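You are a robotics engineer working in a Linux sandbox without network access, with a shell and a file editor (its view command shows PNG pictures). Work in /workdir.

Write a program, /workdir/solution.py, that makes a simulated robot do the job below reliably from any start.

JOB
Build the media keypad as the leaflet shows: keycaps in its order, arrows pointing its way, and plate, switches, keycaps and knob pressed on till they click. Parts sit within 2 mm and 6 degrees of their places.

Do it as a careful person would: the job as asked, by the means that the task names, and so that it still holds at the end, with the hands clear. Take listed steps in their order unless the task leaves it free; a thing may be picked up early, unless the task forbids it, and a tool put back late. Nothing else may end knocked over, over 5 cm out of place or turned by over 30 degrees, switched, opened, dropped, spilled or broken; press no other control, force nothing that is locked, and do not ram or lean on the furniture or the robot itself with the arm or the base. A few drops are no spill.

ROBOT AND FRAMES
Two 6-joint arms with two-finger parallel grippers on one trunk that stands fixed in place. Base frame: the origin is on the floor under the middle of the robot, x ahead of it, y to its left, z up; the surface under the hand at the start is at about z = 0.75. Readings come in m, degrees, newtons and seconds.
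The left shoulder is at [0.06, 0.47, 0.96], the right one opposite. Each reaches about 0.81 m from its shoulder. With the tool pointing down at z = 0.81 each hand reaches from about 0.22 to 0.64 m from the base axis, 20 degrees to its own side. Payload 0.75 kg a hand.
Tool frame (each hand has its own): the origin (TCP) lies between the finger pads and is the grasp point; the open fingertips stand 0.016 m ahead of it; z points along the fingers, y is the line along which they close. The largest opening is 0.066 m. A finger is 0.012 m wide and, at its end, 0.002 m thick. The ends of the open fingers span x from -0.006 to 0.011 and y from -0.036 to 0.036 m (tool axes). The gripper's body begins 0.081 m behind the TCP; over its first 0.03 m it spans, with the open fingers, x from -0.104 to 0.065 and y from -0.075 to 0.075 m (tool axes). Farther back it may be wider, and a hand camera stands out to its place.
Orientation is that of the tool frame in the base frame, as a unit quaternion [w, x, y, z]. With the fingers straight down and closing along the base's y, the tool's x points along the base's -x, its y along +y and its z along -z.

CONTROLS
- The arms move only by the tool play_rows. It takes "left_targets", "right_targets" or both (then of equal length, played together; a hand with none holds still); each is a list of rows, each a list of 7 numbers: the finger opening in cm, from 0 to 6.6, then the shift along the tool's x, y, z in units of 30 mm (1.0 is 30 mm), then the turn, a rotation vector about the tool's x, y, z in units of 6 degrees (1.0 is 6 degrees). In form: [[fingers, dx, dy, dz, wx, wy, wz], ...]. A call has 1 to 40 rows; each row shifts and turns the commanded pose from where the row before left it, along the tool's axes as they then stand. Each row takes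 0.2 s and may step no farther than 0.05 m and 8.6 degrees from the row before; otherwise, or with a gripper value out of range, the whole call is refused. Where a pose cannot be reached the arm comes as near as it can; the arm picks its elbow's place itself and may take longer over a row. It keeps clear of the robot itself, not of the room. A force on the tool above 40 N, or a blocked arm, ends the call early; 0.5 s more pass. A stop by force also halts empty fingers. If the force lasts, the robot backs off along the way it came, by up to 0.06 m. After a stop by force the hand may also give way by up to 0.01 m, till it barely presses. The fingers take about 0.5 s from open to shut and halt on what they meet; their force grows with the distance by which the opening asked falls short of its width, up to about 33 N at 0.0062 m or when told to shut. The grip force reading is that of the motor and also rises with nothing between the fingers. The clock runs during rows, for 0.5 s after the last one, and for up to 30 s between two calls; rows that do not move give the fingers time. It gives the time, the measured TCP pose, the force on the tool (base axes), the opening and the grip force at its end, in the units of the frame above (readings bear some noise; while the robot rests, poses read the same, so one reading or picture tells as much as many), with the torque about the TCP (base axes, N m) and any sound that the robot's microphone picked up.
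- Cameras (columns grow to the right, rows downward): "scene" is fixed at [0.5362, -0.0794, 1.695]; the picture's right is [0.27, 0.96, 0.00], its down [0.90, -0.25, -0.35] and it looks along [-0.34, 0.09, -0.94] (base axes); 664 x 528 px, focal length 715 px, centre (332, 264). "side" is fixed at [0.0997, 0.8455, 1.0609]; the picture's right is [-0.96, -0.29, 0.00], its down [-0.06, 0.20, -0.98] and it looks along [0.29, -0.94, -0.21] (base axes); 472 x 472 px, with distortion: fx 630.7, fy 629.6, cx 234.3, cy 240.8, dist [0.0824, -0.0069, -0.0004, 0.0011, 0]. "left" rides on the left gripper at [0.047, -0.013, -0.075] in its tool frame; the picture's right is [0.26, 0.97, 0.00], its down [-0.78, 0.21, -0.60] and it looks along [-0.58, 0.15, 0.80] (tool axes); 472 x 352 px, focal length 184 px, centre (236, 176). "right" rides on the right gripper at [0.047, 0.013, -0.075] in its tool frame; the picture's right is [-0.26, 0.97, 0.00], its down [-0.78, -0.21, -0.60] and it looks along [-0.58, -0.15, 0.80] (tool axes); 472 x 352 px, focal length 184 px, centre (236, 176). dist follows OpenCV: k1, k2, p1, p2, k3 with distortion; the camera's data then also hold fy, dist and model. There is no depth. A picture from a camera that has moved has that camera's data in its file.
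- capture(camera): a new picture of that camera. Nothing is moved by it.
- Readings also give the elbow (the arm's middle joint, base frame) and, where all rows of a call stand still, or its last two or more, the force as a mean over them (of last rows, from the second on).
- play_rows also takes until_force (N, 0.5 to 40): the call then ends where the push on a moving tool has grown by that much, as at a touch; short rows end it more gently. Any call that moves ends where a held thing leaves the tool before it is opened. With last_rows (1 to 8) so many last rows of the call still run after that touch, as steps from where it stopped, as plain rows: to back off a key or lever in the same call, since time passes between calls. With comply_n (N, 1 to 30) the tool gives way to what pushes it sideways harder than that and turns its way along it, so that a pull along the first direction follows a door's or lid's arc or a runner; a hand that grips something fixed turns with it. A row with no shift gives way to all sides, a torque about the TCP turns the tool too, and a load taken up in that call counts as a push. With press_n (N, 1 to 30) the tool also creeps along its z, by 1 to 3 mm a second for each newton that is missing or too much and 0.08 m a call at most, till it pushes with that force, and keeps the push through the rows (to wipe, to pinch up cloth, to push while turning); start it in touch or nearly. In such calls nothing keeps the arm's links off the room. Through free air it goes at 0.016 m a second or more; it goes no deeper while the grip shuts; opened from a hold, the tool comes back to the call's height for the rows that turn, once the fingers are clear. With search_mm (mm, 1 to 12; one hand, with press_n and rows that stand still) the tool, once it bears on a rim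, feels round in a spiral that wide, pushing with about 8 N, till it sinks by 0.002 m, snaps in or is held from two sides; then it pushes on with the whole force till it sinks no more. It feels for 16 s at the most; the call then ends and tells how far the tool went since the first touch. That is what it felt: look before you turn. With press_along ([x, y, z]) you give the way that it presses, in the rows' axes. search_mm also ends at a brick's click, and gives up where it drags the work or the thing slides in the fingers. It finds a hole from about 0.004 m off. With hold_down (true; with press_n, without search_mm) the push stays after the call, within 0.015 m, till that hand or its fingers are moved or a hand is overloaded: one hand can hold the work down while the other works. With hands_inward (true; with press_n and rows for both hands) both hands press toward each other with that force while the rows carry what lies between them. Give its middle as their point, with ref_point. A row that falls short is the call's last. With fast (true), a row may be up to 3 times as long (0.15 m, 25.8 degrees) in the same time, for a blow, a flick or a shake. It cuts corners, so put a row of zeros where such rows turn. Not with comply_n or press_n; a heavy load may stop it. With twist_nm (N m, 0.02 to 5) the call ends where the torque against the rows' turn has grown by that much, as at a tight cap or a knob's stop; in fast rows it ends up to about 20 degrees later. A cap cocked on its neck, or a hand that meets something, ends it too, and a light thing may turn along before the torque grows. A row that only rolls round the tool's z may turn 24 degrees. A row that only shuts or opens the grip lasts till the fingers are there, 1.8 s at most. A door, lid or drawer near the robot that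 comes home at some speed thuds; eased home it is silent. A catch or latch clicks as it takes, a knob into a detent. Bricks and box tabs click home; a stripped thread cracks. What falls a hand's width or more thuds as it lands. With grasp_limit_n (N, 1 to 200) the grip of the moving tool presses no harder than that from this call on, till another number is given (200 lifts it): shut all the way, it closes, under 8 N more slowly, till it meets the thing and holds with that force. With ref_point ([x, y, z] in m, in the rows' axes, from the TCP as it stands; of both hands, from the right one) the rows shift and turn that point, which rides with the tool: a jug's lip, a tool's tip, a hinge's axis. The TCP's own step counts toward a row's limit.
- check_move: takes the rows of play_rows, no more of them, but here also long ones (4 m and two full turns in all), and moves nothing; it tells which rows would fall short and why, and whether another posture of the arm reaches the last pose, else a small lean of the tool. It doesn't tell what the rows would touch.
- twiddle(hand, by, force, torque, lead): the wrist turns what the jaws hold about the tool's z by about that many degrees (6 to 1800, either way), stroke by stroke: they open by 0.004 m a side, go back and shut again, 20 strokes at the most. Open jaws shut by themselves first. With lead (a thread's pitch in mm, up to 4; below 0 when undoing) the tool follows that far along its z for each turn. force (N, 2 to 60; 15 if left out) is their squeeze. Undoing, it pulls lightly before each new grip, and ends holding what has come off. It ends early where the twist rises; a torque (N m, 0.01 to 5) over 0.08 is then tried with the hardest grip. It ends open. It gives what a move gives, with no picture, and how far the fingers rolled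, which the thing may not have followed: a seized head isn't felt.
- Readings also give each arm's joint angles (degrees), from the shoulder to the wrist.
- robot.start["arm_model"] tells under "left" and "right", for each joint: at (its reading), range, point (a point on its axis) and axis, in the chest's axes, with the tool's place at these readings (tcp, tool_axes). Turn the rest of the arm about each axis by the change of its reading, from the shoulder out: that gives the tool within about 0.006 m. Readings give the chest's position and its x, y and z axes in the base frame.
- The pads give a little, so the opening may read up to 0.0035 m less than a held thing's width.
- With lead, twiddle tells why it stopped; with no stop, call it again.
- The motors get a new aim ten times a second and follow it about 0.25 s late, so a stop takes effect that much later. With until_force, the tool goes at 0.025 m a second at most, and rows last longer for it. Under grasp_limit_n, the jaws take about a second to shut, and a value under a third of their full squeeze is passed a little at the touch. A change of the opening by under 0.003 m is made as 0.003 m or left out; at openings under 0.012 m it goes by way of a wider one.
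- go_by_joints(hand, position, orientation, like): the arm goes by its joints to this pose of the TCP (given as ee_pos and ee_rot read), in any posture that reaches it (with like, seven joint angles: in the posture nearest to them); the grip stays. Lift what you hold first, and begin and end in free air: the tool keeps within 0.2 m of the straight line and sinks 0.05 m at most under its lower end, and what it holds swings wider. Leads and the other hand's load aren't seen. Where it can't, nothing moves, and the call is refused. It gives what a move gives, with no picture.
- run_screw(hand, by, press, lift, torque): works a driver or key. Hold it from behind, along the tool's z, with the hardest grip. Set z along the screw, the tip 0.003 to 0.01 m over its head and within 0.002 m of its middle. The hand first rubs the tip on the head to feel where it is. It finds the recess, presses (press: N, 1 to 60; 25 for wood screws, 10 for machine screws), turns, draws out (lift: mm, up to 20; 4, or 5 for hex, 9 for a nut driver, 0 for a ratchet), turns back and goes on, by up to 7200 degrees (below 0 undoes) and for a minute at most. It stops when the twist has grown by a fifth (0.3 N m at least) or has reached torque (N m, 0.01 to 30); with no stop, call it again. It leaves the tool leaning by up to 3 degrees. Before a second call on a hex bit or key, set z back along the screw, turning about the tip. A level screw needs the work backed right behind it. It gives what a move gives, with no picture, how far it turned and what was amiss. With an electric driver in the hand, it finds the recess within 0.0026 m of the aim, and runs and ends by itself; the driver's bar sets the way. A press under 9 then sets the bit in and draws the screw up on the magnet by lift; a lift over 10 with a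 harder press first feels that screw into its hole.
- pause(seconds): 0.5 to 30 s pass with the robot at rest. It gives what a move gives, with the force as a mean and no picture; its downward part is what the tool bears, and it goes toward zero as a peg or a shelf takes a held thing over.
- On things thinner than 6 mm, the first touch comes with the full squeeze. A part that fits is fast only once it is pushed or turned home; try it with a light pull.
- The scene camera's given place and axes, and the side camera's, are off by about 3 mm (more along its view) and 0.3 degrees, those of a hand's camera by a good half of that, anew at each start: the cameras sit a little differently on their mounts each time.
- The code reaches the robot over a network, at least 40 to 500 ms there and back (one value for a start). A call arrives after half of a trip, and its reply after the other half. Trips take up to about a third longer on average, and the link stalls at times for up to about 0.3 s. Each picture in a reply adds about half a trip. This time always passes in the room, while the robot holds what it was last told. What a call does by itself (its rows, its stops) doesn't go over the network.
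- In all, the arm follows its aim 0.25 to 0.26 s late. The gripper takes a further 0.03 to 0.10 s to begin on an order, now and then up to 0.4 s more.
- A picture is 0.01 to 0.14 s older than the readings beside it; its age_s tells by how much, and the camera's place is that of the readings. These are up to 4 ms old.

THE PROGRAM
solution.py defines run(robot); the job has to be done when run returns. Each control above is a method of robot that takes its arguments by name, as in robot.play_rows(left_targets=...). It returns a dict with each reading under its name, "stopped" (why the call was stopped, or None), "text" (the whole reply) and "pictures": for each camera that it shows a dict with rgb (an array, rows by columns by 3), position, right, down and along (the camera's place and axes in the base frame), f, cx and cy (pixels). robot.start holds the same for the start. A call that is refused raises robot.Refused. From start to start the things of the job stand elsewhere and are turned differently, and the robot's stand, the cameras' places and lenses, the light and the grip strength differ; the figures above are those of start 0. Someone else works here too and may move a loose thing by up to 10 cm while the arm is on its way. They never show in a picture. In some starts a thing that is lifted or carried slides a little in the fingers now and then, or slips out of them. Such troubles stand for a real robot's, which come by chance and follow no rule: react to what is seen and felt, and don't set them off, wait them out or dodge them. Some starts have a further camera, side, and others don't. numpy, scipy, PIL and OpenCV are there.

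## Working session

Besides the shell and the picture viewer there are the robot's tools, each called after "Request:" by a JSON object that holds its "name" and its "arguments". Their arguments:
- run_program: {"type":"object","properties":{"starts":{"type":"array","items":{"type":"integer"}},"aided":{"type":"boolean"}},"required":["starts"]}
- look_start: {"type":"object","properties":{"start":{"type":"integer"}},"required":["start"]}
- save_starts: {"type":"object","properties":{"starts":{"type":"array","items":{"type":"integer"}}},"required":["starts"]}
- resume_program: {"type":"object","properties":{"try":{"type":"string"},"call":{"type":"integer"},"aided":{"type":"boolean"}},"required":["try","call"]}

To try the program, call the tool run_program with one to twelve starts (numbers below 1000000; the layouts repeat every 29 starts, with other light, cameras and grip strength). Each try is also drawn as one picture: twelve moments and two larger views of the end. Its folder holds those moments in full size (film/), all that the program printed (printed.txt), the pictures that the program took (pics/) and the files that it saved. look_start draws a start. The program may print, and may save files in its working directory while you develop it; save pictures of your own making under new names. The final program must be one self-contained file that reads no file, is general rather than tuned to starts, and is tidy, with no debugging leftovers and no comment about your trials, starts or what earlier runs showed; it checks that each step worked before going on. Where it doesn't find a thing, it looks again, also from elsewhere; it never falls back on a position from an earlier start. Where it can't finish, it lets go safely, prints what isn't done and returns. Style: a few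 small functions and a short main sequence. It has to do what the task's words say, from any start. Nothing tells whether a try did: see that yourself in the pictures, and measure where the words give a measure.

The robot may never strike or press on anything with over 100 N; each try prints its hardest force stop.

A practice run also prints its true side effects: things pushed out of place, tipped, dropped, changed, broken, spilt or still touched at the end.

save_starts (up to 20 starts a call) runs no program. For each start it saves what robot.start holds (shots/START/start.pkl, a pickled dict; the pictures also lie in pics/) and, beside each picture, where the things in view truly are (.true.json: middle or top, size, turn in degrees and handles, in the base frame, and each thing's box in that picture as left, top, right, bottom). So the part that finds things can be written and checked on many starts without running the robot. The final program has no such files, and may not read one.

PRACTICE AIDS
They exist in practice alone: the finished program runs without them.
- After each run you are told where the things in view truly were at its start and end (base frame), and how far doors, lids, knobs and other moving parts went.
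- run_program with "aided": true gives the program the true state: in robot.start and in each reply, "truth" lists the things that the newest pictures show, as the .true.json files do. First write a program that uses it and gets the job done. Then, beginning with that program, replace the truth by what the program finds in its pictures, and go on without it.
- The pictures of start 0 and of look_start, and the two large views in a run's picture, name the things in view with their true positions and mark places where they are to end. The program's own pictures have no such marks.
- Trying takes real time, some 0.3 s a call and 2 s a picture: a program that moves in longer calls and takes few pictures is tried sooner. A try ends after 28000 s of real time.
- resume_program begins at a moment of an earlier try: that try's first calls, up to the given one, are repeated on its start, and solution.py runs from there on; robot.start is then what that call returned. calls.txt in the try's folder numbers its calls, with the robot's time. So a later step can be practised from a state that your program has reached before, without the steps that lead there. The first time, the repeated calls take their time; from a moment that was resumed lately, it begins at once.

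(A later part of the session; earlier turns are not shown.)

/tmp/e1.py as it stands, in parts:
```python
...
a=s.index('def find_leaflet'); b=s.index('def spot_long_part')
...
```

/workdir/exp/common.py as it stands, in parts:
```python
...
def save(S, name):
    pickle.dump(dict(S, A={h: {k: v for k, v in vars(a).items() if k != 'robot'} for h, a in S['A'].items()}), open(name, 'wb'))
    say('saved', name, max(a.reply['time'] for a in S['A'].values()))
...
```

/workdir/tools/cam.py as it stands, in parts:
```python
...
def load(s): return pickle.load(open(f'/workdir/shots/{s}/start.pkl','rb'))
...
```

View /workdir/tmp/a.png

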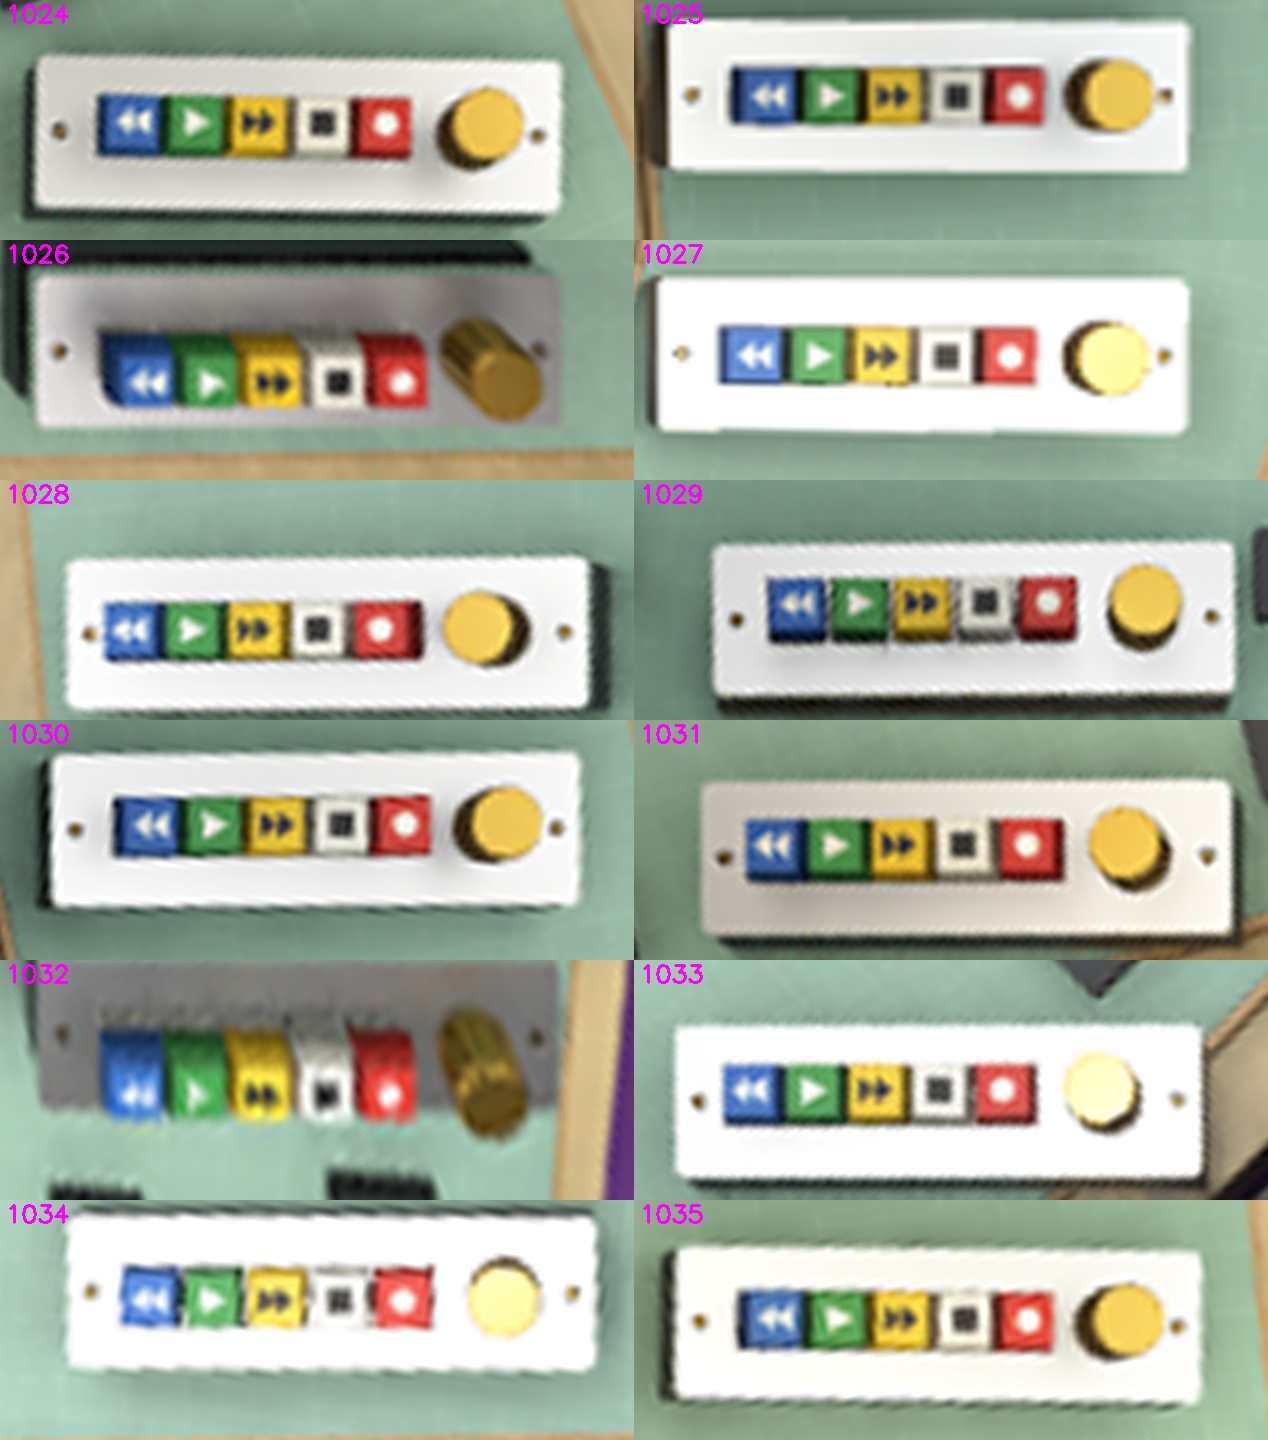

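View /workdir/tmp/b.png

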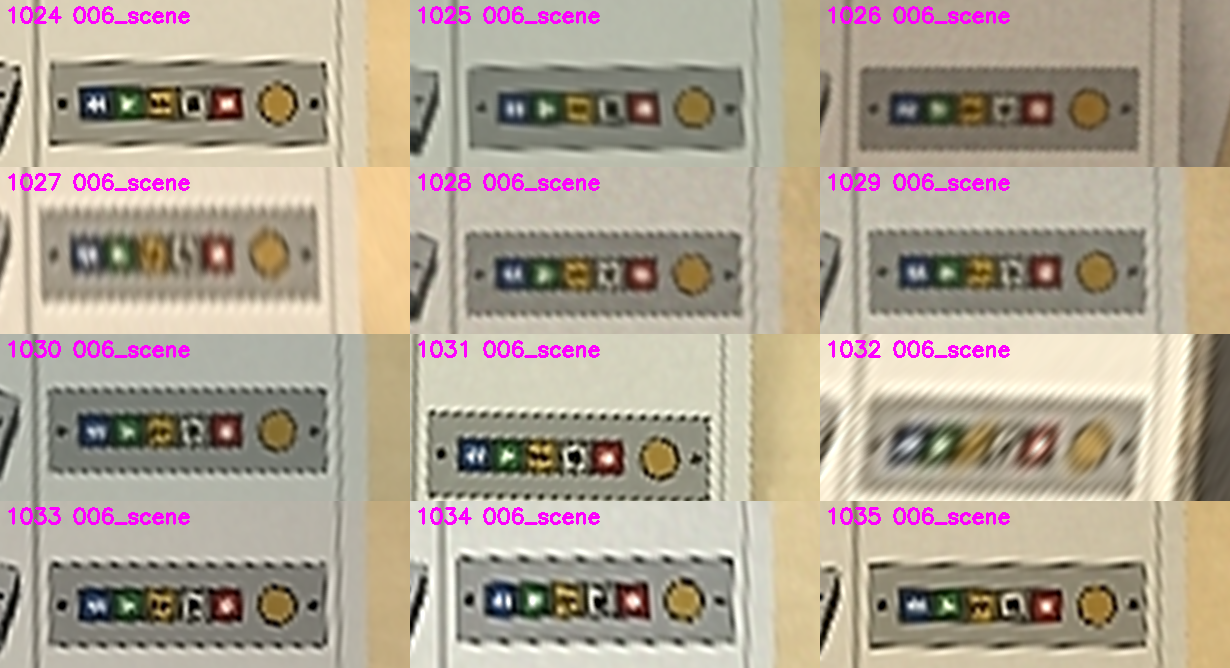

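Request:
{"name": "run_program", "arguments": {"starts": [1036,1037,1038,1039,1040,1041,1042,1043,1044,1045,1046,1047]}}

```text
start 1036: the program ran to its end; ended at 1487 s after 1029 calls; force stops 0; side effects: none; picture: runs/103_start1036/film.png
truly, at the start (base frame, m): keypad case middle [0.39, 0.032, 0.774], turned 139.0 degrees; keypad circuit board middle [0.484, 0.207, 0.779], turned -90.0 degrees; switch plate middle [0.394, 0.207, 0.771], turned -90.0 degrees; key switch middle [0.523, -0.212, 0.768], turned -40.0 degrees; key switch middle [0.454, -0.085, 0.768], turned -66.0 degrees; key switch middle [0.346, -0.069, 0.768], turned -150.0 degrees; key switch middle [0.406, -0.147, 0.768], turned 176.0 degrees; key switch middle [0.359, -0.192, 0.768], turned -112.0 degrees; keycap middle [0.538, -0.269, 0.765], turned -36.0 degrees; keycap middle [0.488, -0.195, 0.765], turned -5.0 degrees; keycap middle [0.452, -0.275, 0.765], turned -75.0 degrees; keycap middle [0.404, -0.278, 0.765], turned 106.0 degrees; keycap middle [0.532, -0.17, 0.765], turned -12.0 degrees; knurled knob middle [0.426, -0.209, 0.769], turned -148.0 degrees; project board middle [0.439, 0.012, 0.759], turned -90.0 degrees; leaflet middle [0.668, 0.01, 0.883], turned -90.0 degrees
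truly, at the end (base frame, m): keypad case middle [0.409, 0.053, 0.774], turned -135.0 degrees; keypad circuit board middle [0.409, 0.053, 0.79], turned -135.0 degrees; switch plate middle [0.409, 0.053, 0.784], turned -135.0 degrees; key switch middle [0.394, 0.037, 0.789], turned 135.0 degrees; key switch middle [0.447, 0.091, 0.789], turned -45.0 degrees; key switch middle [0.42, 0.064, 0.789], turned -45.0 degrees; key switch middle [0.434, 0.077, 0.789], turned 45.0 degrees; key switch middle [0.407, 0.05, 0.789], turned 135.0 degrees; keycap middle [0.447, 0.091, 0.797], turned -136.0 degrees; keycap middle [0.434, 0.077, 0.797], turned -136.0 degrees; keycap middle [0.42, 0.064, 0.797], turned -134.0 degrees; keycap middle [0.407, 0.05, 0.797], turned 135.0 degrees; keycap middle [0.394, 0.037, 0.797], turned 135.0 degrees; knurled knob middle [0.373, 0.016, 0.796], turned -175.0 degrees; ruler middle [0.348, 0.492, 0.751], turned -88.0 degrees; power resistor middle [0.429, 0.586, 0.758], turned -86.0 degrees

start 1037: the program ran to its end; ended at 1655 s after 1115 calls; force stops 0; side effects: none; picture: runs/103_start1037/film.png
truly, at the start (base frame, m): keypad case middle [0.445, 0.11, 0.774], turned -90.0 degrees; keypad circuit board middle [0.435, 0.305, 0.779], turned -90.0 degrees; switch plate middle [0.345, 0.305, 0.771], turned -90.0 degrees; key switch middle [0.259, 0.087, 0.757], turned -46.0 degrees; key switch middle [0.368, 0.065, 0.768], turned -63.0 degrees; key switch middle [0.414, -0.157, 0.768], turned 120.0 degrees; key switch middle [0.327, 0.063, 0.768], turned -162.0 degrees; key switch middle [0.295, -0.056, 0.768], turned -67.0 degrees; keycap middle [0.479, -0.091, 0.765], turned 96.0 degrees; keycap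 middle [0.287, -0.208, 0.754], turned 172.0 degrees; keycap middle [0.464, 0.005, 0.765], turned -152.0 degrees; keycap middle [0.429, -0.105, 0.765], turned -107.0 degrees; keycap middle [0.381, -0.191, 0.762], turned 50.0 degrees; knurled knob middle [0.302, 0.0, 0.769], turned 137.0 degrees; project board middle [0.39, 0.11, 0.759], turned -90.0 degrees; leaflet middle [0.618, 0.11, 0.883], turned -90.0 degrees
truly, at the end (base frame, m): keypad case middle [0.408, 0.133, 0.774], turned 15.0 degrees; keypad circuit board middle [0.407, 0.133, 0.79], turned -165.0 degrees; switch plate middle [0.408, 0.133, 0.784], turned -165.0 degrees; key switch middle [0.386, 0.127, 0.789], turned 105.0 degrees; key switch middle [0.441, 0.142, 0.789], turned 15.0 degrees; key switch middle [0.423, 0.137, 0.789], turned -165.0 degrees; key switch middle [0.46, 0.147, 0.789], turned -75.0 degrees; key switch middle [0.405, 0.132, 0.789], turned 105.0 degrees; keycap middle [0.46, 0.147, 0.797], turned -164.0 degrees; keycap middle [0.441, 0.142, 0.797], turned -165.0 degrees; keycap middle [0.423, 0.137, 0.797], turned -164.0 degrees; keycap middle [0.405, 0.132, 0.797], turned -164.0 degrees; keycap middle [0.386, 0.127, 0.797], turned -74.0 degrees; knurled knob middle [0.357, 0.119, 0.796], turned -4.0 degrees; ruler middle [0.291, 0.581, 0.751], turned -90.0 degrees; steel parts dish middle [0.43, 0.51, 0.771], turned 0.0 degrees

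start 1038: the program ran to its end; ended at 1043 s after 788 calls; force stops 0; side effects: none; picture: runs/103_start1038/film.png
truly, at the start (base frame, m): keypad case middle [0.35, 0.091, 0.774], turned 28.0 degrees; keypad circuit board middle [0.384, 0.261, 0.779], turned -90.0 degrees; switch plate middle [0.294, 0.261, 0.771], turned -90.0 degrees; key switch middle [0.243, -0.132, 0.768], turned -160.0 degrees; key switch middle [0.435, -0.094, 0.768], turned -8.0 degrees; key switch middle [0.278, -0.256, 0.757], turned -36.0 degrees; key switch middle [0.314, -0.012, 0.768], turned 42.0 degrees; key switch middle [0.24, -0.019, 0.768], turned 85.0 degrees; keycap middle [0.423, -0.148, 0.765], turned -9.0 degrees; keycap middle [0.249, -0.054, 0.765], turned 16.0 degrees; keycap middle [0.429, -0.272, 0.754], turned 93.0 degrees; keycap middle [0.387, -0.023, 0.765], turned -107.0 degrees; keycap middle [0.237, -0.192, 0.765], turned -58.0 degrees; knurled knob middle [0.358, -0.213, 0.769], turned 105.0 degrees; project board middle [0.339, 0.066, 0.759], turned -90.0 degrees; precision screwdriver middle [0.573, -0.222, 0.756], turned -6.0 degrees
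truly, at the end (base frame, m): keypad case middle [0.347, 0.094, 0.774], turned 27.0 degrees; keypad circuit board middle [0.347, 0.094, 0.79], turned -153.0 degrees; switch plate middle [0.347, 0.094, 0.784], turned -153.0 degrees; key switch middle [0.327, 0.083, 0.789], turned 118.0 degrees; key switch middle [0.395, 0.119, 0.789], turned 28.0 degrees; key switch middle [0.378, 0.11, 0.789], turned -152.0 degrees; keycap middle [0.395, 0.118, 0.797], turned -152.0 degrees; keycap middle [0.378, 0.11, 0.797], turned -152.0 degrees; keycap middle [0.361, 0.101, 0.797], turned -153.0 degrees; keycap middle [0.344, 0.092, 0.797], turned 27.0 degrees; keycap middle [0.327, 0.083, 0.797], turned -63.0 degrees; knurled knob middle [0.3, 0.07, 0.796], turned -52.0 degrees; ruler middle [0.254, 0.556, 0.751], turned -87.0 degrees; steel parts dish middle [0.378, 0.456, 0.771], turned -5.0 degrees; power resistor middle [0.331, 0.632, 0.758], turned -84.0 degrees; power resistor middle [0.375, 0.63, 0.758], turned -89.0 degrees

start 1039: the program ran to its end; ended at 1374 s after 913 calls; force stops 0; side effects: none; picture: runs/103_start1039/film.png
truly, at the start (base frame, m): keypad case middle [0.438, 0.12, 0.774], turned 12.0 degrees; keypad circuit board middle [0.491, 0.255, 0.779], turned -92.0 degrees; switch plate middle [0.401, 0.258, 0.771], turned -92.0 degrees; key switch middle [0.321, 0.103, 0.758], turned 161.0 degrees; key switch middle [0.421, 0.022, 0.768], turned -138.0 degrees; key switch middle [0.452, -0.153, 0.768], turned 88.0 degrees; key switch middle [0.408, -0.026, 0.768], turned -38.0 degrees; key switch middle [0.349, -0.06, 0.768], turned 107.0 degrees; keycap middle [0.381, 0.038, 0.765], turned -180.0 degrees;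 keycap middle [0.373, -0.218, 0.765], turned 102.0 degrees; keycap middle [0.405, -0.263, 0.754], turned 55.0 degrees; keycap middle [0.487, -0.134, 0.765], turned 112.0 degrees; keycap middle [0.344, -0.122, 0.765], turned -132.0 degrees; knurled knob middle [0.315, -0.198, 0.76], turned 85.0 degrees; project board middle [0.439, 0.062, 0.759], turned -92.0 degrees; leaflet middle [0.668, 0.06, 0.883], turned -90.0 degrees
truly, at the end (base frame, m): keypad case middle [0.435, 0.123, 0.774], turned 11.0 degrees; keypad circuit board middle [0.435, 0.123, 0.79], turned 11.0 degrees; switch plate middle [0.435, 0.123, 0.784], turned 11.0 degrees; key switch middle [0.382, 0.113, 0.789], turned -79.0 degrees; key switch middle [0.438, 0.124, 0.789], turned -169.0 degrees; key switch middle [0.401, 0.116, 0.789], turned -79.0 degrees; key switch middle [0.457, 0.127, 0.789], turned -169.0 degrees; key switch middle [0.42, 0.12, 0.789], turned -79.0 degrees; keycap middle [0.382, 0.113, 0.797], turned 10.0 degrees; keycap middle [0.401, 0.116, 0.797], turned 11.0 degrees; keycap middle [0.42, 0.12, 0.797], turned 11.0 degrees; keycap middle [0.438, 0.124, 0.797], turned 101.0 degrees; keycap middle [0.457, 0.127, 0.797], turned -80.0 degrees; knurled knob middle [0.486, 0.133, 0.796], turned -54.0 degrees; ruler middle [0.347, 0.538, 0.751], turned -89.0 degrees; steel parts dish middle [0.48, 0.46, 0.771], turned 0.0 degrees

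start 1040: the program ran to its end; ended at 1164 s after 897 calls; force stops 0; side effects: none; picture: runs/103_start1040/film.png
truly, at the start (base frame, m): keypad case middle [0.343, 0.12, 0.774], turned 1.0 degrees; keypad circuit board middle [0.374, 0.252, 0.779], turned -90.0 degrees; switch plate middle [0.284, 0.253, 0.771], turned -90.0 degrees; key switch middle [0.373, -0.215, 0.768], turned 79.0 degrees; key switch middle [0.385, -0.1, 0.768], turned -179.0 degrees; key switch middle [0.305, 0.036, 0.768], turned -61.0 degrees; key switch middle [0.343, -0.052, 0.768], turned -153.0 degrees; key switch middle [0.276, -0.213, 0.768], turned 6.0 degrees; keycap middle [0.253, 0.036, 0.765], turned -142.0 degrees; keycap middle [0.43, -0.259, 0.754], turned -172.0 degrees; keycap middle [0.412, -0.182, 0.765], turned -8.0 degrees; keycap middle [0.415, -0.05, 0.765], turned -129.0 degrees; keycap middle [0.325, -0.263, 0.754], turned -114.0 degrees; knurled knob middle [0.428, -0.102, 0.769], turned -146.0 degrees; project board middle [0.327, 0.057, 0.759], turned -90.0 degrees; leaflet middle [0.568, 0.06, 0.883], turned -90.0 degrees
truly, at the end (base frame, m): keypad case middle [0.342, 0.121, 0.774], turned 1.0 degrees; keypad circuit board middle [0.342, 0.121, 0.79], turned -179.0 degrees; switch plate middle [0.342, 0.121, 0.784], turned -179.0 degrees; key switch middle [0.377, 0.122, 0.789], turned -179.0 degrees; key switch middle [0.32, 0.121, 0.789], turned -89.0 degrees; key switch middle [0.339, 0.121, 0.789], turned -89.0 degrees; key switch middle [0.396, 0.122, 0.789], turned 91.0 degrees; key switch middle [0.358, 0.121, 0.789], turned 91.0 degrees; keycap middle [0.396, 0.122, 0.797], turned -179.0 degrees; keycap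 middle [0.377, 0.122, 0.797], turned -179.0 degrees; keycap middle [0.358, 0.121, 0.797], turned -178.0 degrees; keycap middle [0.339, 0.121, 0.797], turned -179.0 degrees; keycap middle [0.32, 0.121, 0.797], turned 92.0 degrees; knurled knob middle [0.29, 0.121, 0.796], turned 156.0 degrees; ruler middle [0.257, 0.556, 0.751], turned -90.0 degrees; steel parts dish middle [0.375, 0.455, 0.771], turned -1.0 degrees

start 1041: the program ran to its end; ended at 1129 s after 796 calls; force stops 0; side effects: none; picture: runs/103_start1041/film.png
truly, at the start (base frame, m): keypad case middle [0.477, 0.254, 0.774], turned 175.0 degrees; keypad circuit board middle [0.535, 0.405, 0.779], turned -90.0 degrees; switch plate middle [0.445, 0.405, 0.771], turned -90.0 degrees; key switch middle [0.531, -0.047, 0.768], turned 80.0 degrees; key switch middle [0.542, 0.084, 0.768], turned 123.0 degrees; key switch middle [0.523, -0.114, 0.757], turned 145.0 degrees; key switch middle [0.503, 0.114, 0.768], turned -52.0 degrees; key switch middle [0.483, 0.154, 0.768], turned -178.0 degrees; keycap middle [0.399, 0.004, 0.765], turned -127.0 degrees; keycap middle [0.521, 0.041, 0.765], turned 29.0 degrees; keycap middle [0.422, 0.167, 0.765], turned 74.0 degrees; keycap middle [0.623, -0.032, 0.754], turned 96.0 degrees; keycap middle [0.59, 0.092, 0.765], turned 25.0 degrees; knurled knob middle [0.465, -0.044, 0.769], turned 178.0 degrees; project board middle [0.49, 0.21, 0.759], turned -90.0 degrees; precision screwdriver middle [0.723, -0.071, 0.756], turned -6.0 degrees
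truly, at the end (base frame, m): keypad case middle [0.476, 0.254, 0.774], turned 175.0 degrees; keypad circuit board middle [0.475, 0.254, 0.79], turned 175.0 degrees; switch plate middle [0.476, 0.254, 0.784], turned 175.0 degrees; key switch middle [0.454, 0.256, 0.789], turned 175.0 degrees; key switch middle [0.492, 0.253, 0.789], turned 175.0 degrees; key switch middle [0.529, 0.249, 0.789], turned -5.0 degrees; key switch middle [0.51, 0.251, 0.789], turned 84.0 degrees; key switch middle [0.473, 0.254, 0.789], turned 86.0 degrees; keycap middle [0.529, 0.249, 0.797], turned 175.0 degrees; keycap middle [0.51, 0.251, 0.797], turned 175.0 degrees; keycap middle [0.492, 0.253, 0.797], turned 175.0 degrees; keycap middle [0.473, 0.254, 0.797], turned 175.0 degrees; keycap middle [0.454, 0.256, 0.797], turned -94.0 degrees; knurled knob middle [0.423, 0.259, 0.796], turned 16.0 degrees; ruler middle [0.393, 0.695, 0.751], turned -91.0 degrees; steel parts dish middle [0.529, 0.604, 0.771], turned 7.0 degrees

start 1042: the program ran to its end; ended at 1108 s after 822 calls; force stops 0; side effects: none; picture: runs/103_start1042/film.png
truly, at the start (base frame, m): keypad case middle [0.334, 0.139, 0.774], turned -24.0 degrees; keypad circuit board middle [0.376, 0.314, 0.779], turned -91.0 degrees; switch plate middle [0.286, 0.315, 0.771], turned -91.0 degrees; key switch middle [0.242, -0.085, 0.768], turned 143.0 degrees; key switch middle [0.334, -0.118, 0.768], turned 89.0 degrees; key switch middle [0.429, -0.133, 0.768], turned 72.0 degrees; key switch middle [0.396, -0.054, 0.768], turned 82.0 degrees; key switch middle [0.397, -0.211, 0.757], turned -166.0 degrees; keycap middle [0.246, -0.194, 0.754], turned 122.0 degrees; keycap middle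 [0.298, -0.141, 0.765], turned 39.0 degrees; keycap middle [0.354, 0.055, 0.765], turned 150.0 degrees; keycap middle [0.312, -0.001, 0.765], turned 66.0 degrees; keycap middle [0.237, -0.004, 0.765], turned -11.0 degrees; knurled knob middle [0.411, 0.032, 0.769], turned 47.0 degrees; precision screwdriver middle [0.573, -0.171, 0.756], turned -6.0 degrees; project board middle [0.329, 0.12, 0.759], turned -91.0 degrees
truly, at the end (base frame, m): keypad case middle [0.33, 0.145, 0.774], turned -23.0 degrees; keypad circuit board middle [0.33, 0.145, 0.79], turned -23.0 degrees; switch plate middle [0.33, 0.145, 0.784], turned -24.0 degrees; key switch middle [0.333, 0.143, 0.789], turned -24.0 degrees; key switch middle [0.35, 0.136, 0.789], turned -114.0 degrees; key switch middle [0.298, 0.159, 0.789], turned -114.0 degrees; key switch middle [0.281, 0.166, 0.789], turned -114.0 degrees; keycap middle [0.281, 0.166, 0.797], turned -23.0 degrees; keycap middle [0.298, 0.159, 0.797], turned -24.0 degrees; keycap middle [0.315, 0.151, 0.797], turned -24.0 degrees; keycap middle [0.333, 0.143, 0.797], turned 67.0 degrees; keycap middle [0.35, 0.136, 0.797], turned 156.0 degrees; knurled knob middle [0.378, 0.124, 0.796], turned -65.0 degrees; steel parts dish middle [0.376, 0.508, 0.771], turned -2.0 degrees; ruler middle [0.264, 0.645, 0.751], turned -90.0 degrees; power resistor middle [0.334, 0.682, 0.758], turned -83.0 degrees

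start 1043: the program ran to its end; ended at 877 s after 673 calls; force stops 0; side effects: none; picture: runs/103_start1043/film.png
truly, at the start (base frame, m): keypad case middle [0.445, 0.21, 0.774], turned -90.0 degrees; keypad circuit board middle [0.435, 0.405, 0.779], turned -90.0 degrees; switch plate middle [0.345, 0.405, 0.771], turned -90.0 degrees; key switch middle [0.3, 0.111, 0.768], turned 109.0 degrees; key switch middle [0.266, -0.018, 0.757], turned 148.0 degrees; key switch middle [0.455, 0.001, 0.768], turned -61.0 degrees; key switch middle [0.392, 0.159, 0.768], turned -14.0 degrees; key switch middle [0.292, 0.035, 0.768], turned 9.0 degrees; keycap middle [0.483, -0.055, 0.765], turned -93.0 degrees; keycap middle [0.51, 0.016, 0.754], turned -13.0 degrees; keycap middle [0.37, 0.118, 0.765], turned 114.0 degrees; keycap middle [0.494, 0.079, 0.765], turned -133.0 degrees; keycap middle [0.339, 0.156, 0.765], turned 82.0 degrees; knurled knob middle [0.396, -0.068, 0.769], turned -27.0 degrees; project board middle [0.39, 0.21, 0.759], turned -90.0 degrees; precision screwdriver middle [0.623, -0.072, 0.756], turned -6.0 degrees
truly, at the end (base frame, m): keypad case middle [0.441, 0.212, 0.774], turned -91.0 degrees; keypad circuit board middle [0.441, 0.212, 0.79], turned 89.0 degrees; switch plate middle [0.441, 0.212, 0.784], turned 88.0 degrees; key switch middle [0.441, 0.215, 0.789], turned 178.0 degrees; key switch middle [0.442, 0.234, 0.789], turned -91.0 degrees; key switch middle [0.44, 0.177, 0.789], turned 178.0 degrees; key switch middle [0.44, 0.158, 0.789], turned 88.0 degrees; key switch middle [0.441, 0.196, 0.789], turned 88.0 degrees; keycap middle [0.44, 0.158, 0.797], turned 89.0 degrees; keycap middle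 [0.44, 0.177, 0.797], turned 87.0 degrees; keycap middle [0.441, 0.196, 0.797], turned 88.0 degrees; keycap middle [0.441, 0.215, 0.797], turned -92.0 degrees; keycap middle [0.442, 0.234, 0.797], turned 88.0 degrees; knurled knob middle [0.442, 0.264, 0.796], turned -87.0 degrees; steel parts dish middle [0.43, 0.61, 0.771], turned 0.0 degrees; ruler middle [0.3, 0.69, 0.751], turned -87.0 degrees

start 1044: the program ran to its end; ended at 3170 s after 1824 calls; force stops 6, the hardest at 45 N; side effects: none; picture: runs/103_start1044/film.png
truly, at the start (base frame, m): keypad case middle [0.351, 0.094, 0.774], turned 3.0 degrees; keypad circuit board middle [0.385, 0.255, 0.779], turned -90.0 degrees; switch plate middle [0.295, 0.255, 0.771], turned -90.0 degrees; key switch middle [0.256, -0.157, 0.768], turned -98.0 degrees; key switch middle [0.247, 0.016, 0.768], turned 154.0 degrees; key switch middle [0.226, 0.127, 0.757], turned 175.0 degrees; key switch middle [0.223, -0.247, 0.757], turned 48.0 degrees; key switch middle [0.462, -0.039, 0.757], turned 90.0 degrees; keycap middle [0.415, -0.104, 0.765], turned 30.0 degrees; keycap middle [0.416, -0.053, 0.765], turned -170.0 degrees; keycap middle [0.349, -0.014, 0.765], turned 167.0 degrees; keycap middle [0.436, 0.017, 0.765], turned 20.0 degrees; keycap middle [0.229, -0.044, 0.762], turned -109.0 degrees; knurled knob middle [0.309, -0.234, 0.769], turned -143.0 degrees; project board middle [0.34, 0.06, 0.759], turned -90.0 degrees; leaflet middle [0.568, 0.06, 0.883], turned -90.0 degrees
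truly, at the end (base frame, m): keypad case middle [0.35, 0.149, 0.774], turned 180.0 degrees; keypad circuit board middle [0.349, 0.149, 0.79], turned 0.0 degrees; switch plate middle [0.35, 0.149, 0.784], turned 0.0 degrees; key switch middle [0.372, 0.149, 0.789], turned 90.0 degrees; key switch middle [0.334, 0.149, 0.789], turned 90.0 degrees; key switch middle [0.296, 0.149, 0.789], turned 89.0 degrees; keycap middle [0.296, 0.149, 0.797], turned 0.0 degrees; keycap middle [0.315, 0.149, 0.797], turned -1.0 degrees; keycap middle [0.334, 0.149, 0.797], turned 1.0 degrees; keycap middle [0.353, 0.149, 0.797], turned 90.0 degrees; knurled knob middle [0.309, -0.234, 0.769], turned -143.0 degrees; ruler middle [0.25, 0.538, 0.751], turned -91.0 degrees; steel parts dish middle [0.388, 0.449, 0.771], turned 1.0 degrees; power resistor middle [0.326, 0.64, 0.758], turned -81.0 degrees; power resistor middle [0.37, 0.641, 0.758], turned -86.0 degrees; power resistor middle [0.414, 0.642, 0.758], turned -91.0 degrees
Stopped, as a red keycap is missing. Not done: the red keycap, the knob

start 1045: the program ran to its end; ended at 1816 s after 999 calls; force stops 0; side effects: none; picture: runs/103_start1045/film.png
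truly, at the start (base frame, m): keypad case middle [0.3, 0.072, 0.774], turned -148.0 degrees; keypad circuit board middle [0.385, 0.24, 0.779], turned -89.0 degrees; switch plate middle [0.295, 0.238, 0.771], turned -89.0 degrees; key switch middle [0.407, 0.004, 0.768], turned 7.0 degrees; key switch middle [0.221, -0.102, 0.757], turned -63.0 degrees; key switch middle [0.214, -0.15, 0.757], turned 74.0 degrees; key switch middle [0.338, -0.176, 0.768], turned -44.0 degrees; key switch middle [0.219, -0.195, 0.757], turned 7.0 degrees; keycap middle [0.372, -0.232, 0.765], turned -52.0 degrees; keycap middle [0.28, -0.238, 0.765], turned 123.0 degrees; keycap middle [0.363, -0.08, 0.765], turned 19.0 degrees; keycap middle [0.386, -0.176, 0.765], turned 87.0 degrees; keycap middle [0.43, -0.065, 0.765], turned -160.0 degrees; knurled knob middle [0.36, -0.023, 0.769], turned 42.0 degrees; project board middle [0.345, 0.044, 0.759], turned -89.0 degrees; leaflet middle [0.568, 0.06, 0.883], turned -90.0 degrees
truly, at the end (base frame, m): keypad case middle [0.298, 0.075, 0.774], turned -147.0 degrees; keypad circuit board middle [0.298, 0.075, 0.79], turned 33.0 degrees; switch plate middle [0.298, 0.075, 0.784], turned 33.0 degrees; key switch middle [0.285, 0.066, 0.789], turned 122.0 degrees; key switch middle [0.253, 0.046, 0.789], turned -57.0 degrees; key switch middle [0.317, 0.087, 0.789], turned 123.0 degrees; key switch middle [0.301, 0.077, 0.789], turned 33.0 degrees; key switch middle [0.269, 0.056, 0.789], turned 123.0 degrees; keycap middle [0.253, 0.046, 0.797], turned 32.0 degrees; keycap middle [0.269, 0.056, 0.797], turned 33.0 degrees; keycap middle [0.285, 0.066, 0.797], turned 33.0 degrees; keycap middle [0.301, 0.077, 0.797], turned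 -148.0 degrees; keycap middle [0.317, 0.087, 0.797], turned -57.0 degrees; knurled knob middle [0.341, 0.103, 0.796], turned 147.0 degrees; ruler middle [0.26, 0.548, 0.751], turned -91.0 degrees; steel parts dish middle [0.381, 0.459, 0.771], turned 7.0 degrees

start 1046: the program ran to its end; ended at 1746 s after 1122 calls; force stops 0; side effects: none; picture: runs/103_start1046/film.png
truly, at the start (base frame, m): keypad case middle [0.453, 0.142, 0.774], turned -100.0 degrees; keypad circuit board middle [0.435, 0.355, 0.779], turned -90.0 degrees; switch plate middle [0.345, 0.355, 0.771], turned -90.0 degrees; key switch middle [0.491, -0.04, 0.768], turned -176.0 degrees; key switch middle [0.272, -0.104, 0.757], turned 23.0 degrees; key switch middle [0.27, -0.009, 0.757], turned 169.0 degrees; key switch middle [0.337, -0.157, 0.757], turned 146.0 degrees; key switch middle [0.428, 0.029, 0.768], turned -14.0 degrees; keycap middle [0.26, -0.063, 0.754], turned 179.0 degrees; keycap middle [0.446, -0.098, 0.765], turned 44.0 degrees; keycap middle [0.305, 0.113, 0.765], turned -90.0 degrees; keycap middle [0.365, -0.101, 0.765], turned 93.0 degrees; keycap middle [0.395, -0.057, 0.765], turned 43.0 degrees; knurled knob middle [0.506, -0.137, 0.763], turned 84.0 degrees; project board middle [0.39, 0.16, 0.759], turned -90.0 degrees; precision screwdriver middle [0.623, -0.122, 0.756], turned -6.0 degrees
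truly, at the end (base frame, m): keypad case middle [0.451, 0.144, 0.774], turned -100.0 degrees; keypad circuit board middle [0.45, 0.144, 0.79], turned 80.0 degrees; switch plate middle [0.451, 0.144, 0.784], turned 80.0 degrees; key switch middle [0.455, 0.166, 0.789], turned -100.0 degrees; key switch middle [0.448, 0.128, 0.789], turned 169.0 degrees; key switch middle [0.445, 0.109, 0.789], turned -10.0 degrees; key switch middle [0.442, 0.091, 0.789], turned 80.0 degrees; key switch middle [0.451, 0.147, 0.789], turned -10.0 degrees; keycap middle [0.442, 0.091, 0.797], turned 80.0 degrees; keycap middle [0.445, 0.109, 0.797], turned 80.0 degrees; keycap middle [0.448, 0.128, 0.797], turned 80.0 degrees; keycap middle [0.451, 0.147, 0.797], turned 80.0 degrees; keycap middle [0.455, 0.166, 0.797], turned -101.0 degrees; knurled knob middle [0.459, 0.195, 0.796], turned 105.0 degrees; steel parts dish middle [0.43, 0.56, 0.771], turned 0.0 degrees; ruler middle [0.297, 0.702, 0.751], turned -92.0 degrees

start 1047: the program ran to its end; ended at 1023 s after 772 calls; force stops 0; side effects: none; picture: runs/103_start1047/film.png
truly, at the start (base frame, m): keypad case middle [0.339, 0.229, 0.774], turned -67.0 degrees; keypad circuit board middle [0.374, 0.41, 0.779], turned -88.0 degrees; switch plate middle [0.284, 0.407, 0.771], turned -88.0 degrees; key switch middle [0.467, -0.04, 0.757], turned -176.0 degrees; key switch middle [0.359, -0.07, 0.768], turned -19.0 degrees; key switch middle [0.419, -0.12, 0.757], turned 163.0 degrees; key switch middle [0.256, -0.113, 0.757], turned -57.0 degrees; key switch middle [0.445, 0.072, 0.768], turned -71.0 degrees; keycap middle [0.366, 0.107, 0.765], turned -8.0 degrees; keycap middle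 [0.242, 0.08, 0.765], turned -108.0 degrees; keycap middle [0.258, 0.165, 0.765], turned -49.0 degrees; keycap middle [0.253, -0.013, 0.765], turned 115.0 degrees; keycap middle [0.426, 0.031, 0.765], turned -123.0 degrees; knurled knob middle [0.35, 0.061, 0.769], turned 172.0 degrees; project board middle [0.336, 0.214, 0.759], turned -88.0 degrees; leaflet middle [0.568, 0.21, 0.883], turned -90.0 degrees
truly, at the end (base frame, m): keypad case middle [0.332, 0.235, 0.774], turned -67.0 degrees; keypad circuit board middle [0.332, 0.236, 0.79], turned -67.0 degrees; switch plate middle [0.332, 0.235, 0.784], turned -67.0 degrees; key switch middle [0.311, 0.285, 0.789], turned 112.0 degrees; key switch middle [0.341, 0.215, 0.789], turned -157.0 degrees; key switch middle [0.319, 0.268, 0.789], turned 112.0 degrees; key switch middle [0.326, 0.25, 0.789], turned 22.0 degrees; key switch middle [0.333, 0.233, 0.789], turned 22.0 degrees; keycap middle [0.311, 0.285, 0.797], turned -67.0 degrees; keycap middle [0.319, 0.268, 0.797], turned -67.0 degrees; keycap middle [0.326, 0.25, 0.797], turned -67.0 degrees; keycap middle [0.333, 0.233, 0.797], turned -157.0 degrees; keycap middle [0.341, 0.215, 0.797], turned 112.0 degrees; knurled knob middle [0.352, 0.188, 0.796], turned 22.0 degrees; steel parts dish middle [0.38, 0.61, 0.771], turned 0.0 degrees; ruler middle [0.237, 0.691, 0.751], turned -90.0 degrees
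```

View /workdir/runs/103_start1044/film.png

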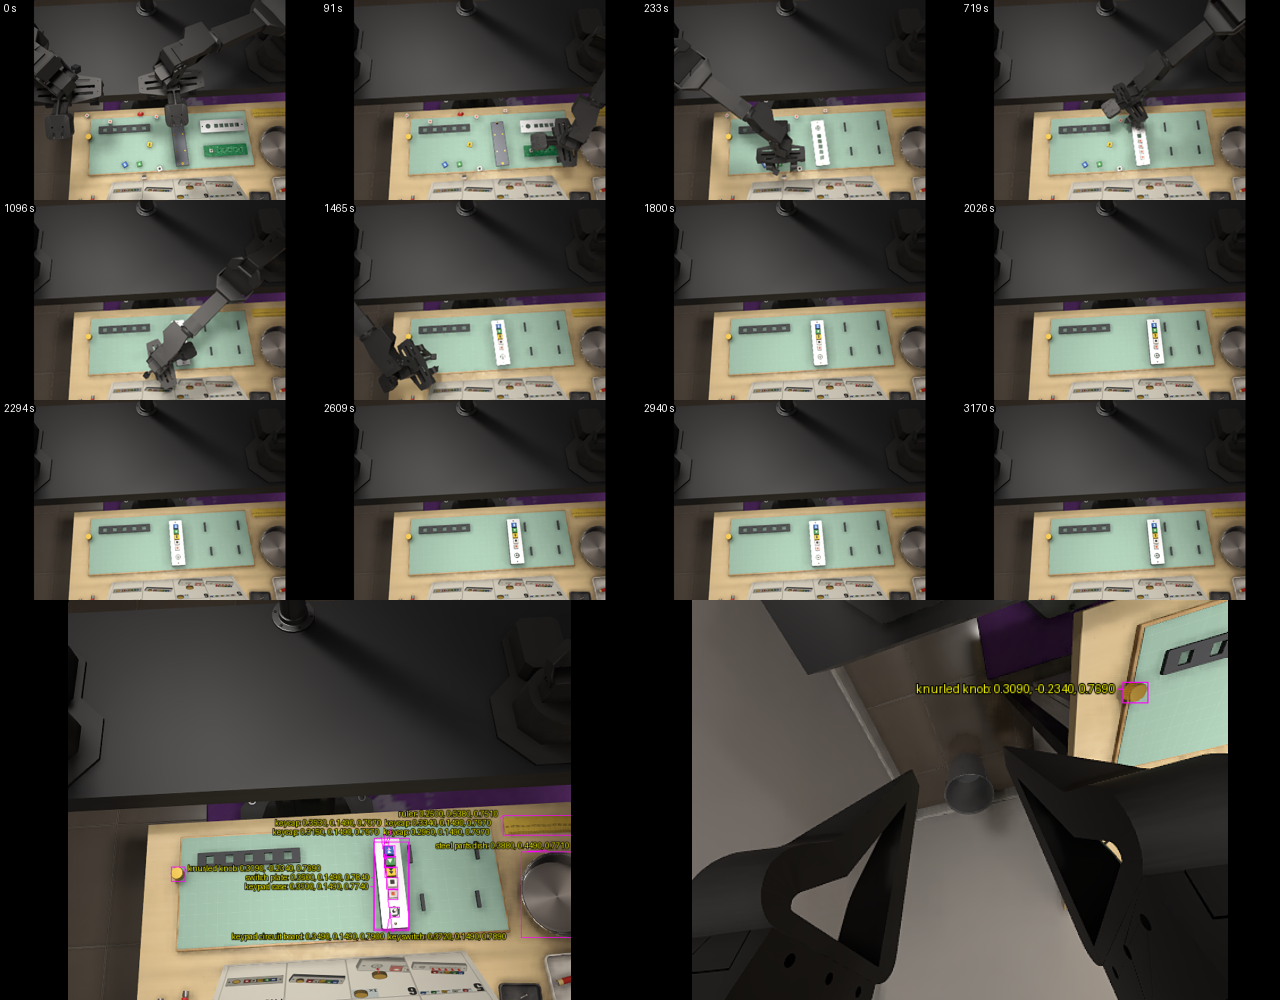

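```bash
cd /workdir; for s in $(seq 1036 1047); do echo $s $(ls runs/103_start$s/pics | grep 'scene.png' | tr '\n' ' ' | sed 's/_scene.png//g'); done; cat tools/t_mont.py; ls runs/103_start1044/pics | grep png | wc -l
```

```text
1036 000 006
1037 000 006 1117 242
1038 000 006
1039 000 006
1040 000 006
1041 000 006
1042 000 006
1043 000 006
1044 000 006 1096 1126 1137 1227 1252 1263 1383 1418 1429 1520 1555 1566 1739 1762 1773 1868 728 820 848 859 953 988 999
1045 000 006
1046 000 006
1047 000 006
"""Montage of a run's pictures between two numbers: RUN first last [cols] [crop]."""
import sys,glob,cv2,numpy as np
from PIL import Image
d=glob.glob('/workdir/runs/'+sys.argv[1])[0]; a,b=int(sys.argv[2]),int(sys.argv[3]); cols=int(sys.argv[4]) if len(sys.argv)>4 else 4
num=lambda f:int(f.split('/')[-1].split('_')[0]); tiles=[]
for f in sorted(glob.glob(d+'/pics/*.png'),key=num):
    if a<=num(f)<=b:
        im=np.array(Image.open(f).convert('RGB'))
        if len(sys.argv)>5 and 'scene' not in f: im=im[40:240,110:378]
        im=cv2.resize(im,(400,298),interpolation=cv2.INTER_CUBIC).copy(); cv2.putText(im,f.split('/')[-1][:-4],(5,20),0,0.6,(255,0,255),2); tiles.append(im)
while len(tiles)%cols: tiles.append(0*tiles[0])
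Image.fromarray(np.vstack([np.hstack(tiles[i:i+cols]) for i in range(0,len(tiles),cols)])).save('/workdir/tmp/a.png')
334
```

```bash
cd /workdir && ls runs/103_start1044/film; python3 - <<'E'
import glob,json,numpy as np,cv2,sys
from PIL import Image
d='/workdir/runs/103_start1044'
num=lambda f:int(f.split('/')[-1].split('_')[0]); tiles=[]
P=np.array([.229,-.044,.762])
for f in sorted(glob.glob(d+'/pics/*.json'),key=num):
    if num(f)>830: break
    c=json.load(open(f)); R=np.array([c['right'],c['down'],c['along']]); q=R@(P-c['position'])
    if q[2]<.03: continue
    px=c['f']*q[:2]/q[2]+[c['cx'],c['cy']]
    if (px>5).all() and px[0]<2*c['cx']-5 and px[1]<2*c['cy']-5:
        im=np.array(Image.open(f[:-4]+'png').convert('RGB')); r=max(25,c['f']*.05/q[2]); s=80/r
        t=cv2.warpAffine(im,np.array([[s,0,80-s*px[0]],[0,s,80-s*px[1]]]),(160,160)); cv2.putText(t,f.split('/')[-1][:-5],(2,12),0,.45,(255,0,255),1); tiles.append(t)
while len(tiles)%8: tiles.append(0*tiles[0])
Image.fromarray(np.vstack([np.hstack(tiles[i:i+8]) for i in range(0,len(tiles),8)])).save('/workdir/tmp/a.png')
E
```

```text
00_0s.png
01_91s.png
02_233s.png
03_719s.png
04_1096s.png
05_1465s.png
06_1800s.png
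07_2026s.png
08_2294s.png
09_2609s.png
10_2940s.png
11_3170s.png
```

View /workdir/tmp/a.png

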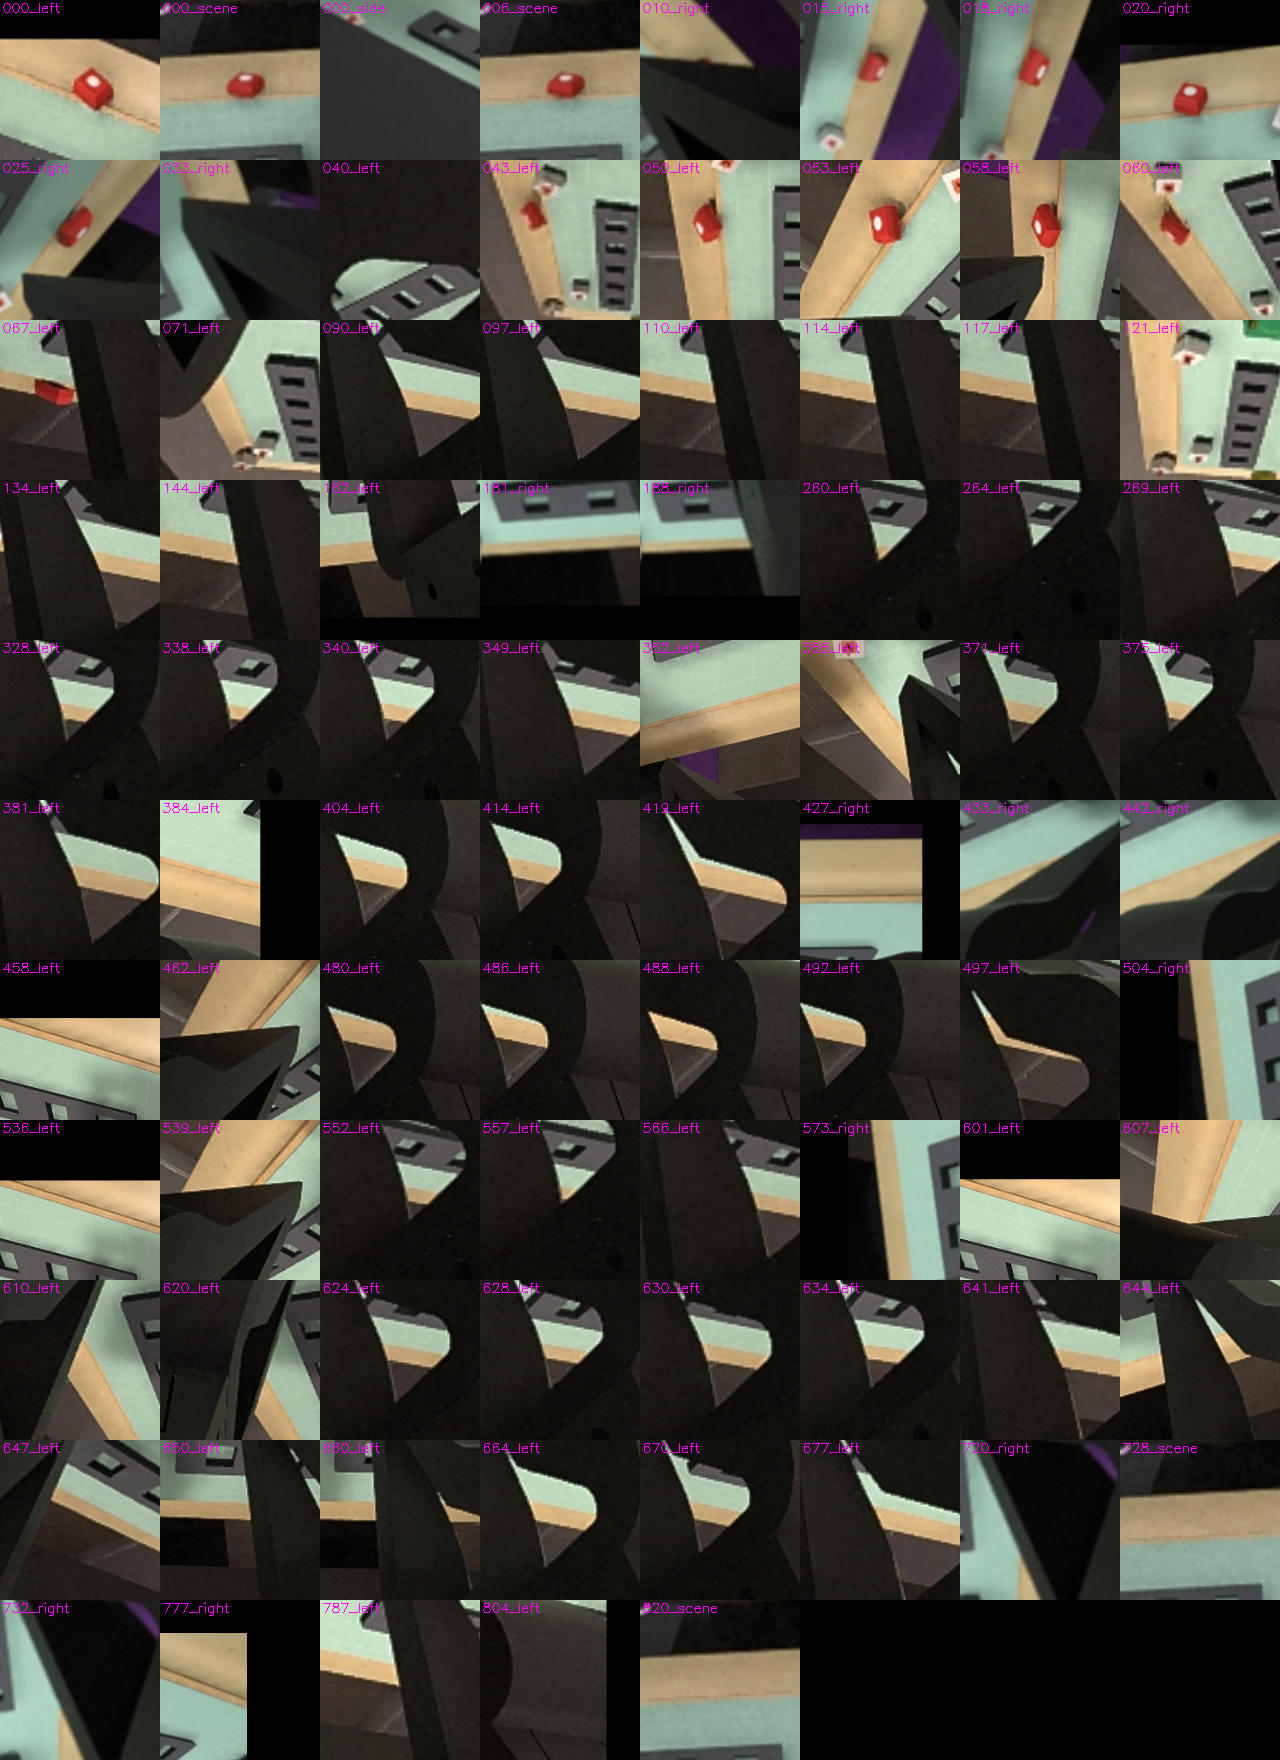

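```bash
cd /workdir && sed -n 58,76p runs/103_start1044/calls.txt; cd tools; python3 t_mont.py 103_start1044 58 97 3; python3 - <<'E'
from PIL import Image
import numpy as np,json,glob
d='/workdir/runs/103_start1044/'
ims=[np.array(Image.open(d+'film/'+f).convert('RGB')) for f in ('01_91s.png','02_233s.png')]
Image.fromarray(np.hstack(ims)).save('/workdir/tmp/b.png')
for n in ('060','064','067','071'):
    for f in glob.glob(d+'pics/'+n+'*.json'): print(f[-14:],json.load(open(f)))
E
```

```text
58 95.5 s go_by_joints
59 96.8 s play_rows
60 98.8 s play_rows
61 100.8 s play_rows
62 102.7 s play_rows
63 104.7 s play_rows
64 106.6 s play_rows
65 108.4 s play_rows
66 109.8 s play_rows
67 111.3 s play_rows
68 114.5 s play_rows
69 115.7 s go_by_joints
70 117.0 s play_rows
71 117.5 s capture
72 119.6 s play_rows
73 121.5 s play_rows
74 123.2 s play_rows
75 125.2 s play_rows
76 126.3 s play_rows
/060_left.json {'position': [0.3159, 0.2318, 0.9255], 'right': [0.8641, -0.5033, -0.0039], 'down': [-0.4015, -0.6939, 0.5978], 'along': [-0.3035, -0.5151, -0.8016], 'f': 183.9, 'cx': 236.0, 'cy': 176.0, 'age_s': 0.049}
/067_left.json {'position': [0.435, 0.1113, 0.8998], 'right': [0.263, -0.9647, -0.0112], 'down': [-0.7856, -0.2209, 0.578], 'along': [-0.5602, -0.1432, -0.8159], 'f': 183.9, 'cx': 236.0, 'cy': 176.0, 'age_s': 0.044}
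/071_left.json {'position': [0.3778, 0.3351, 0.8891], 'right': [0.9838, 0.179, 0.008], 'down': [0.1412, -0.8025, 0.5797], 'along': [0.1102, -0.5692, -0.8148], 'f': 183.9, 'cx': 236.0, 'cy': 176.0, 'age_s': 0.044}
```

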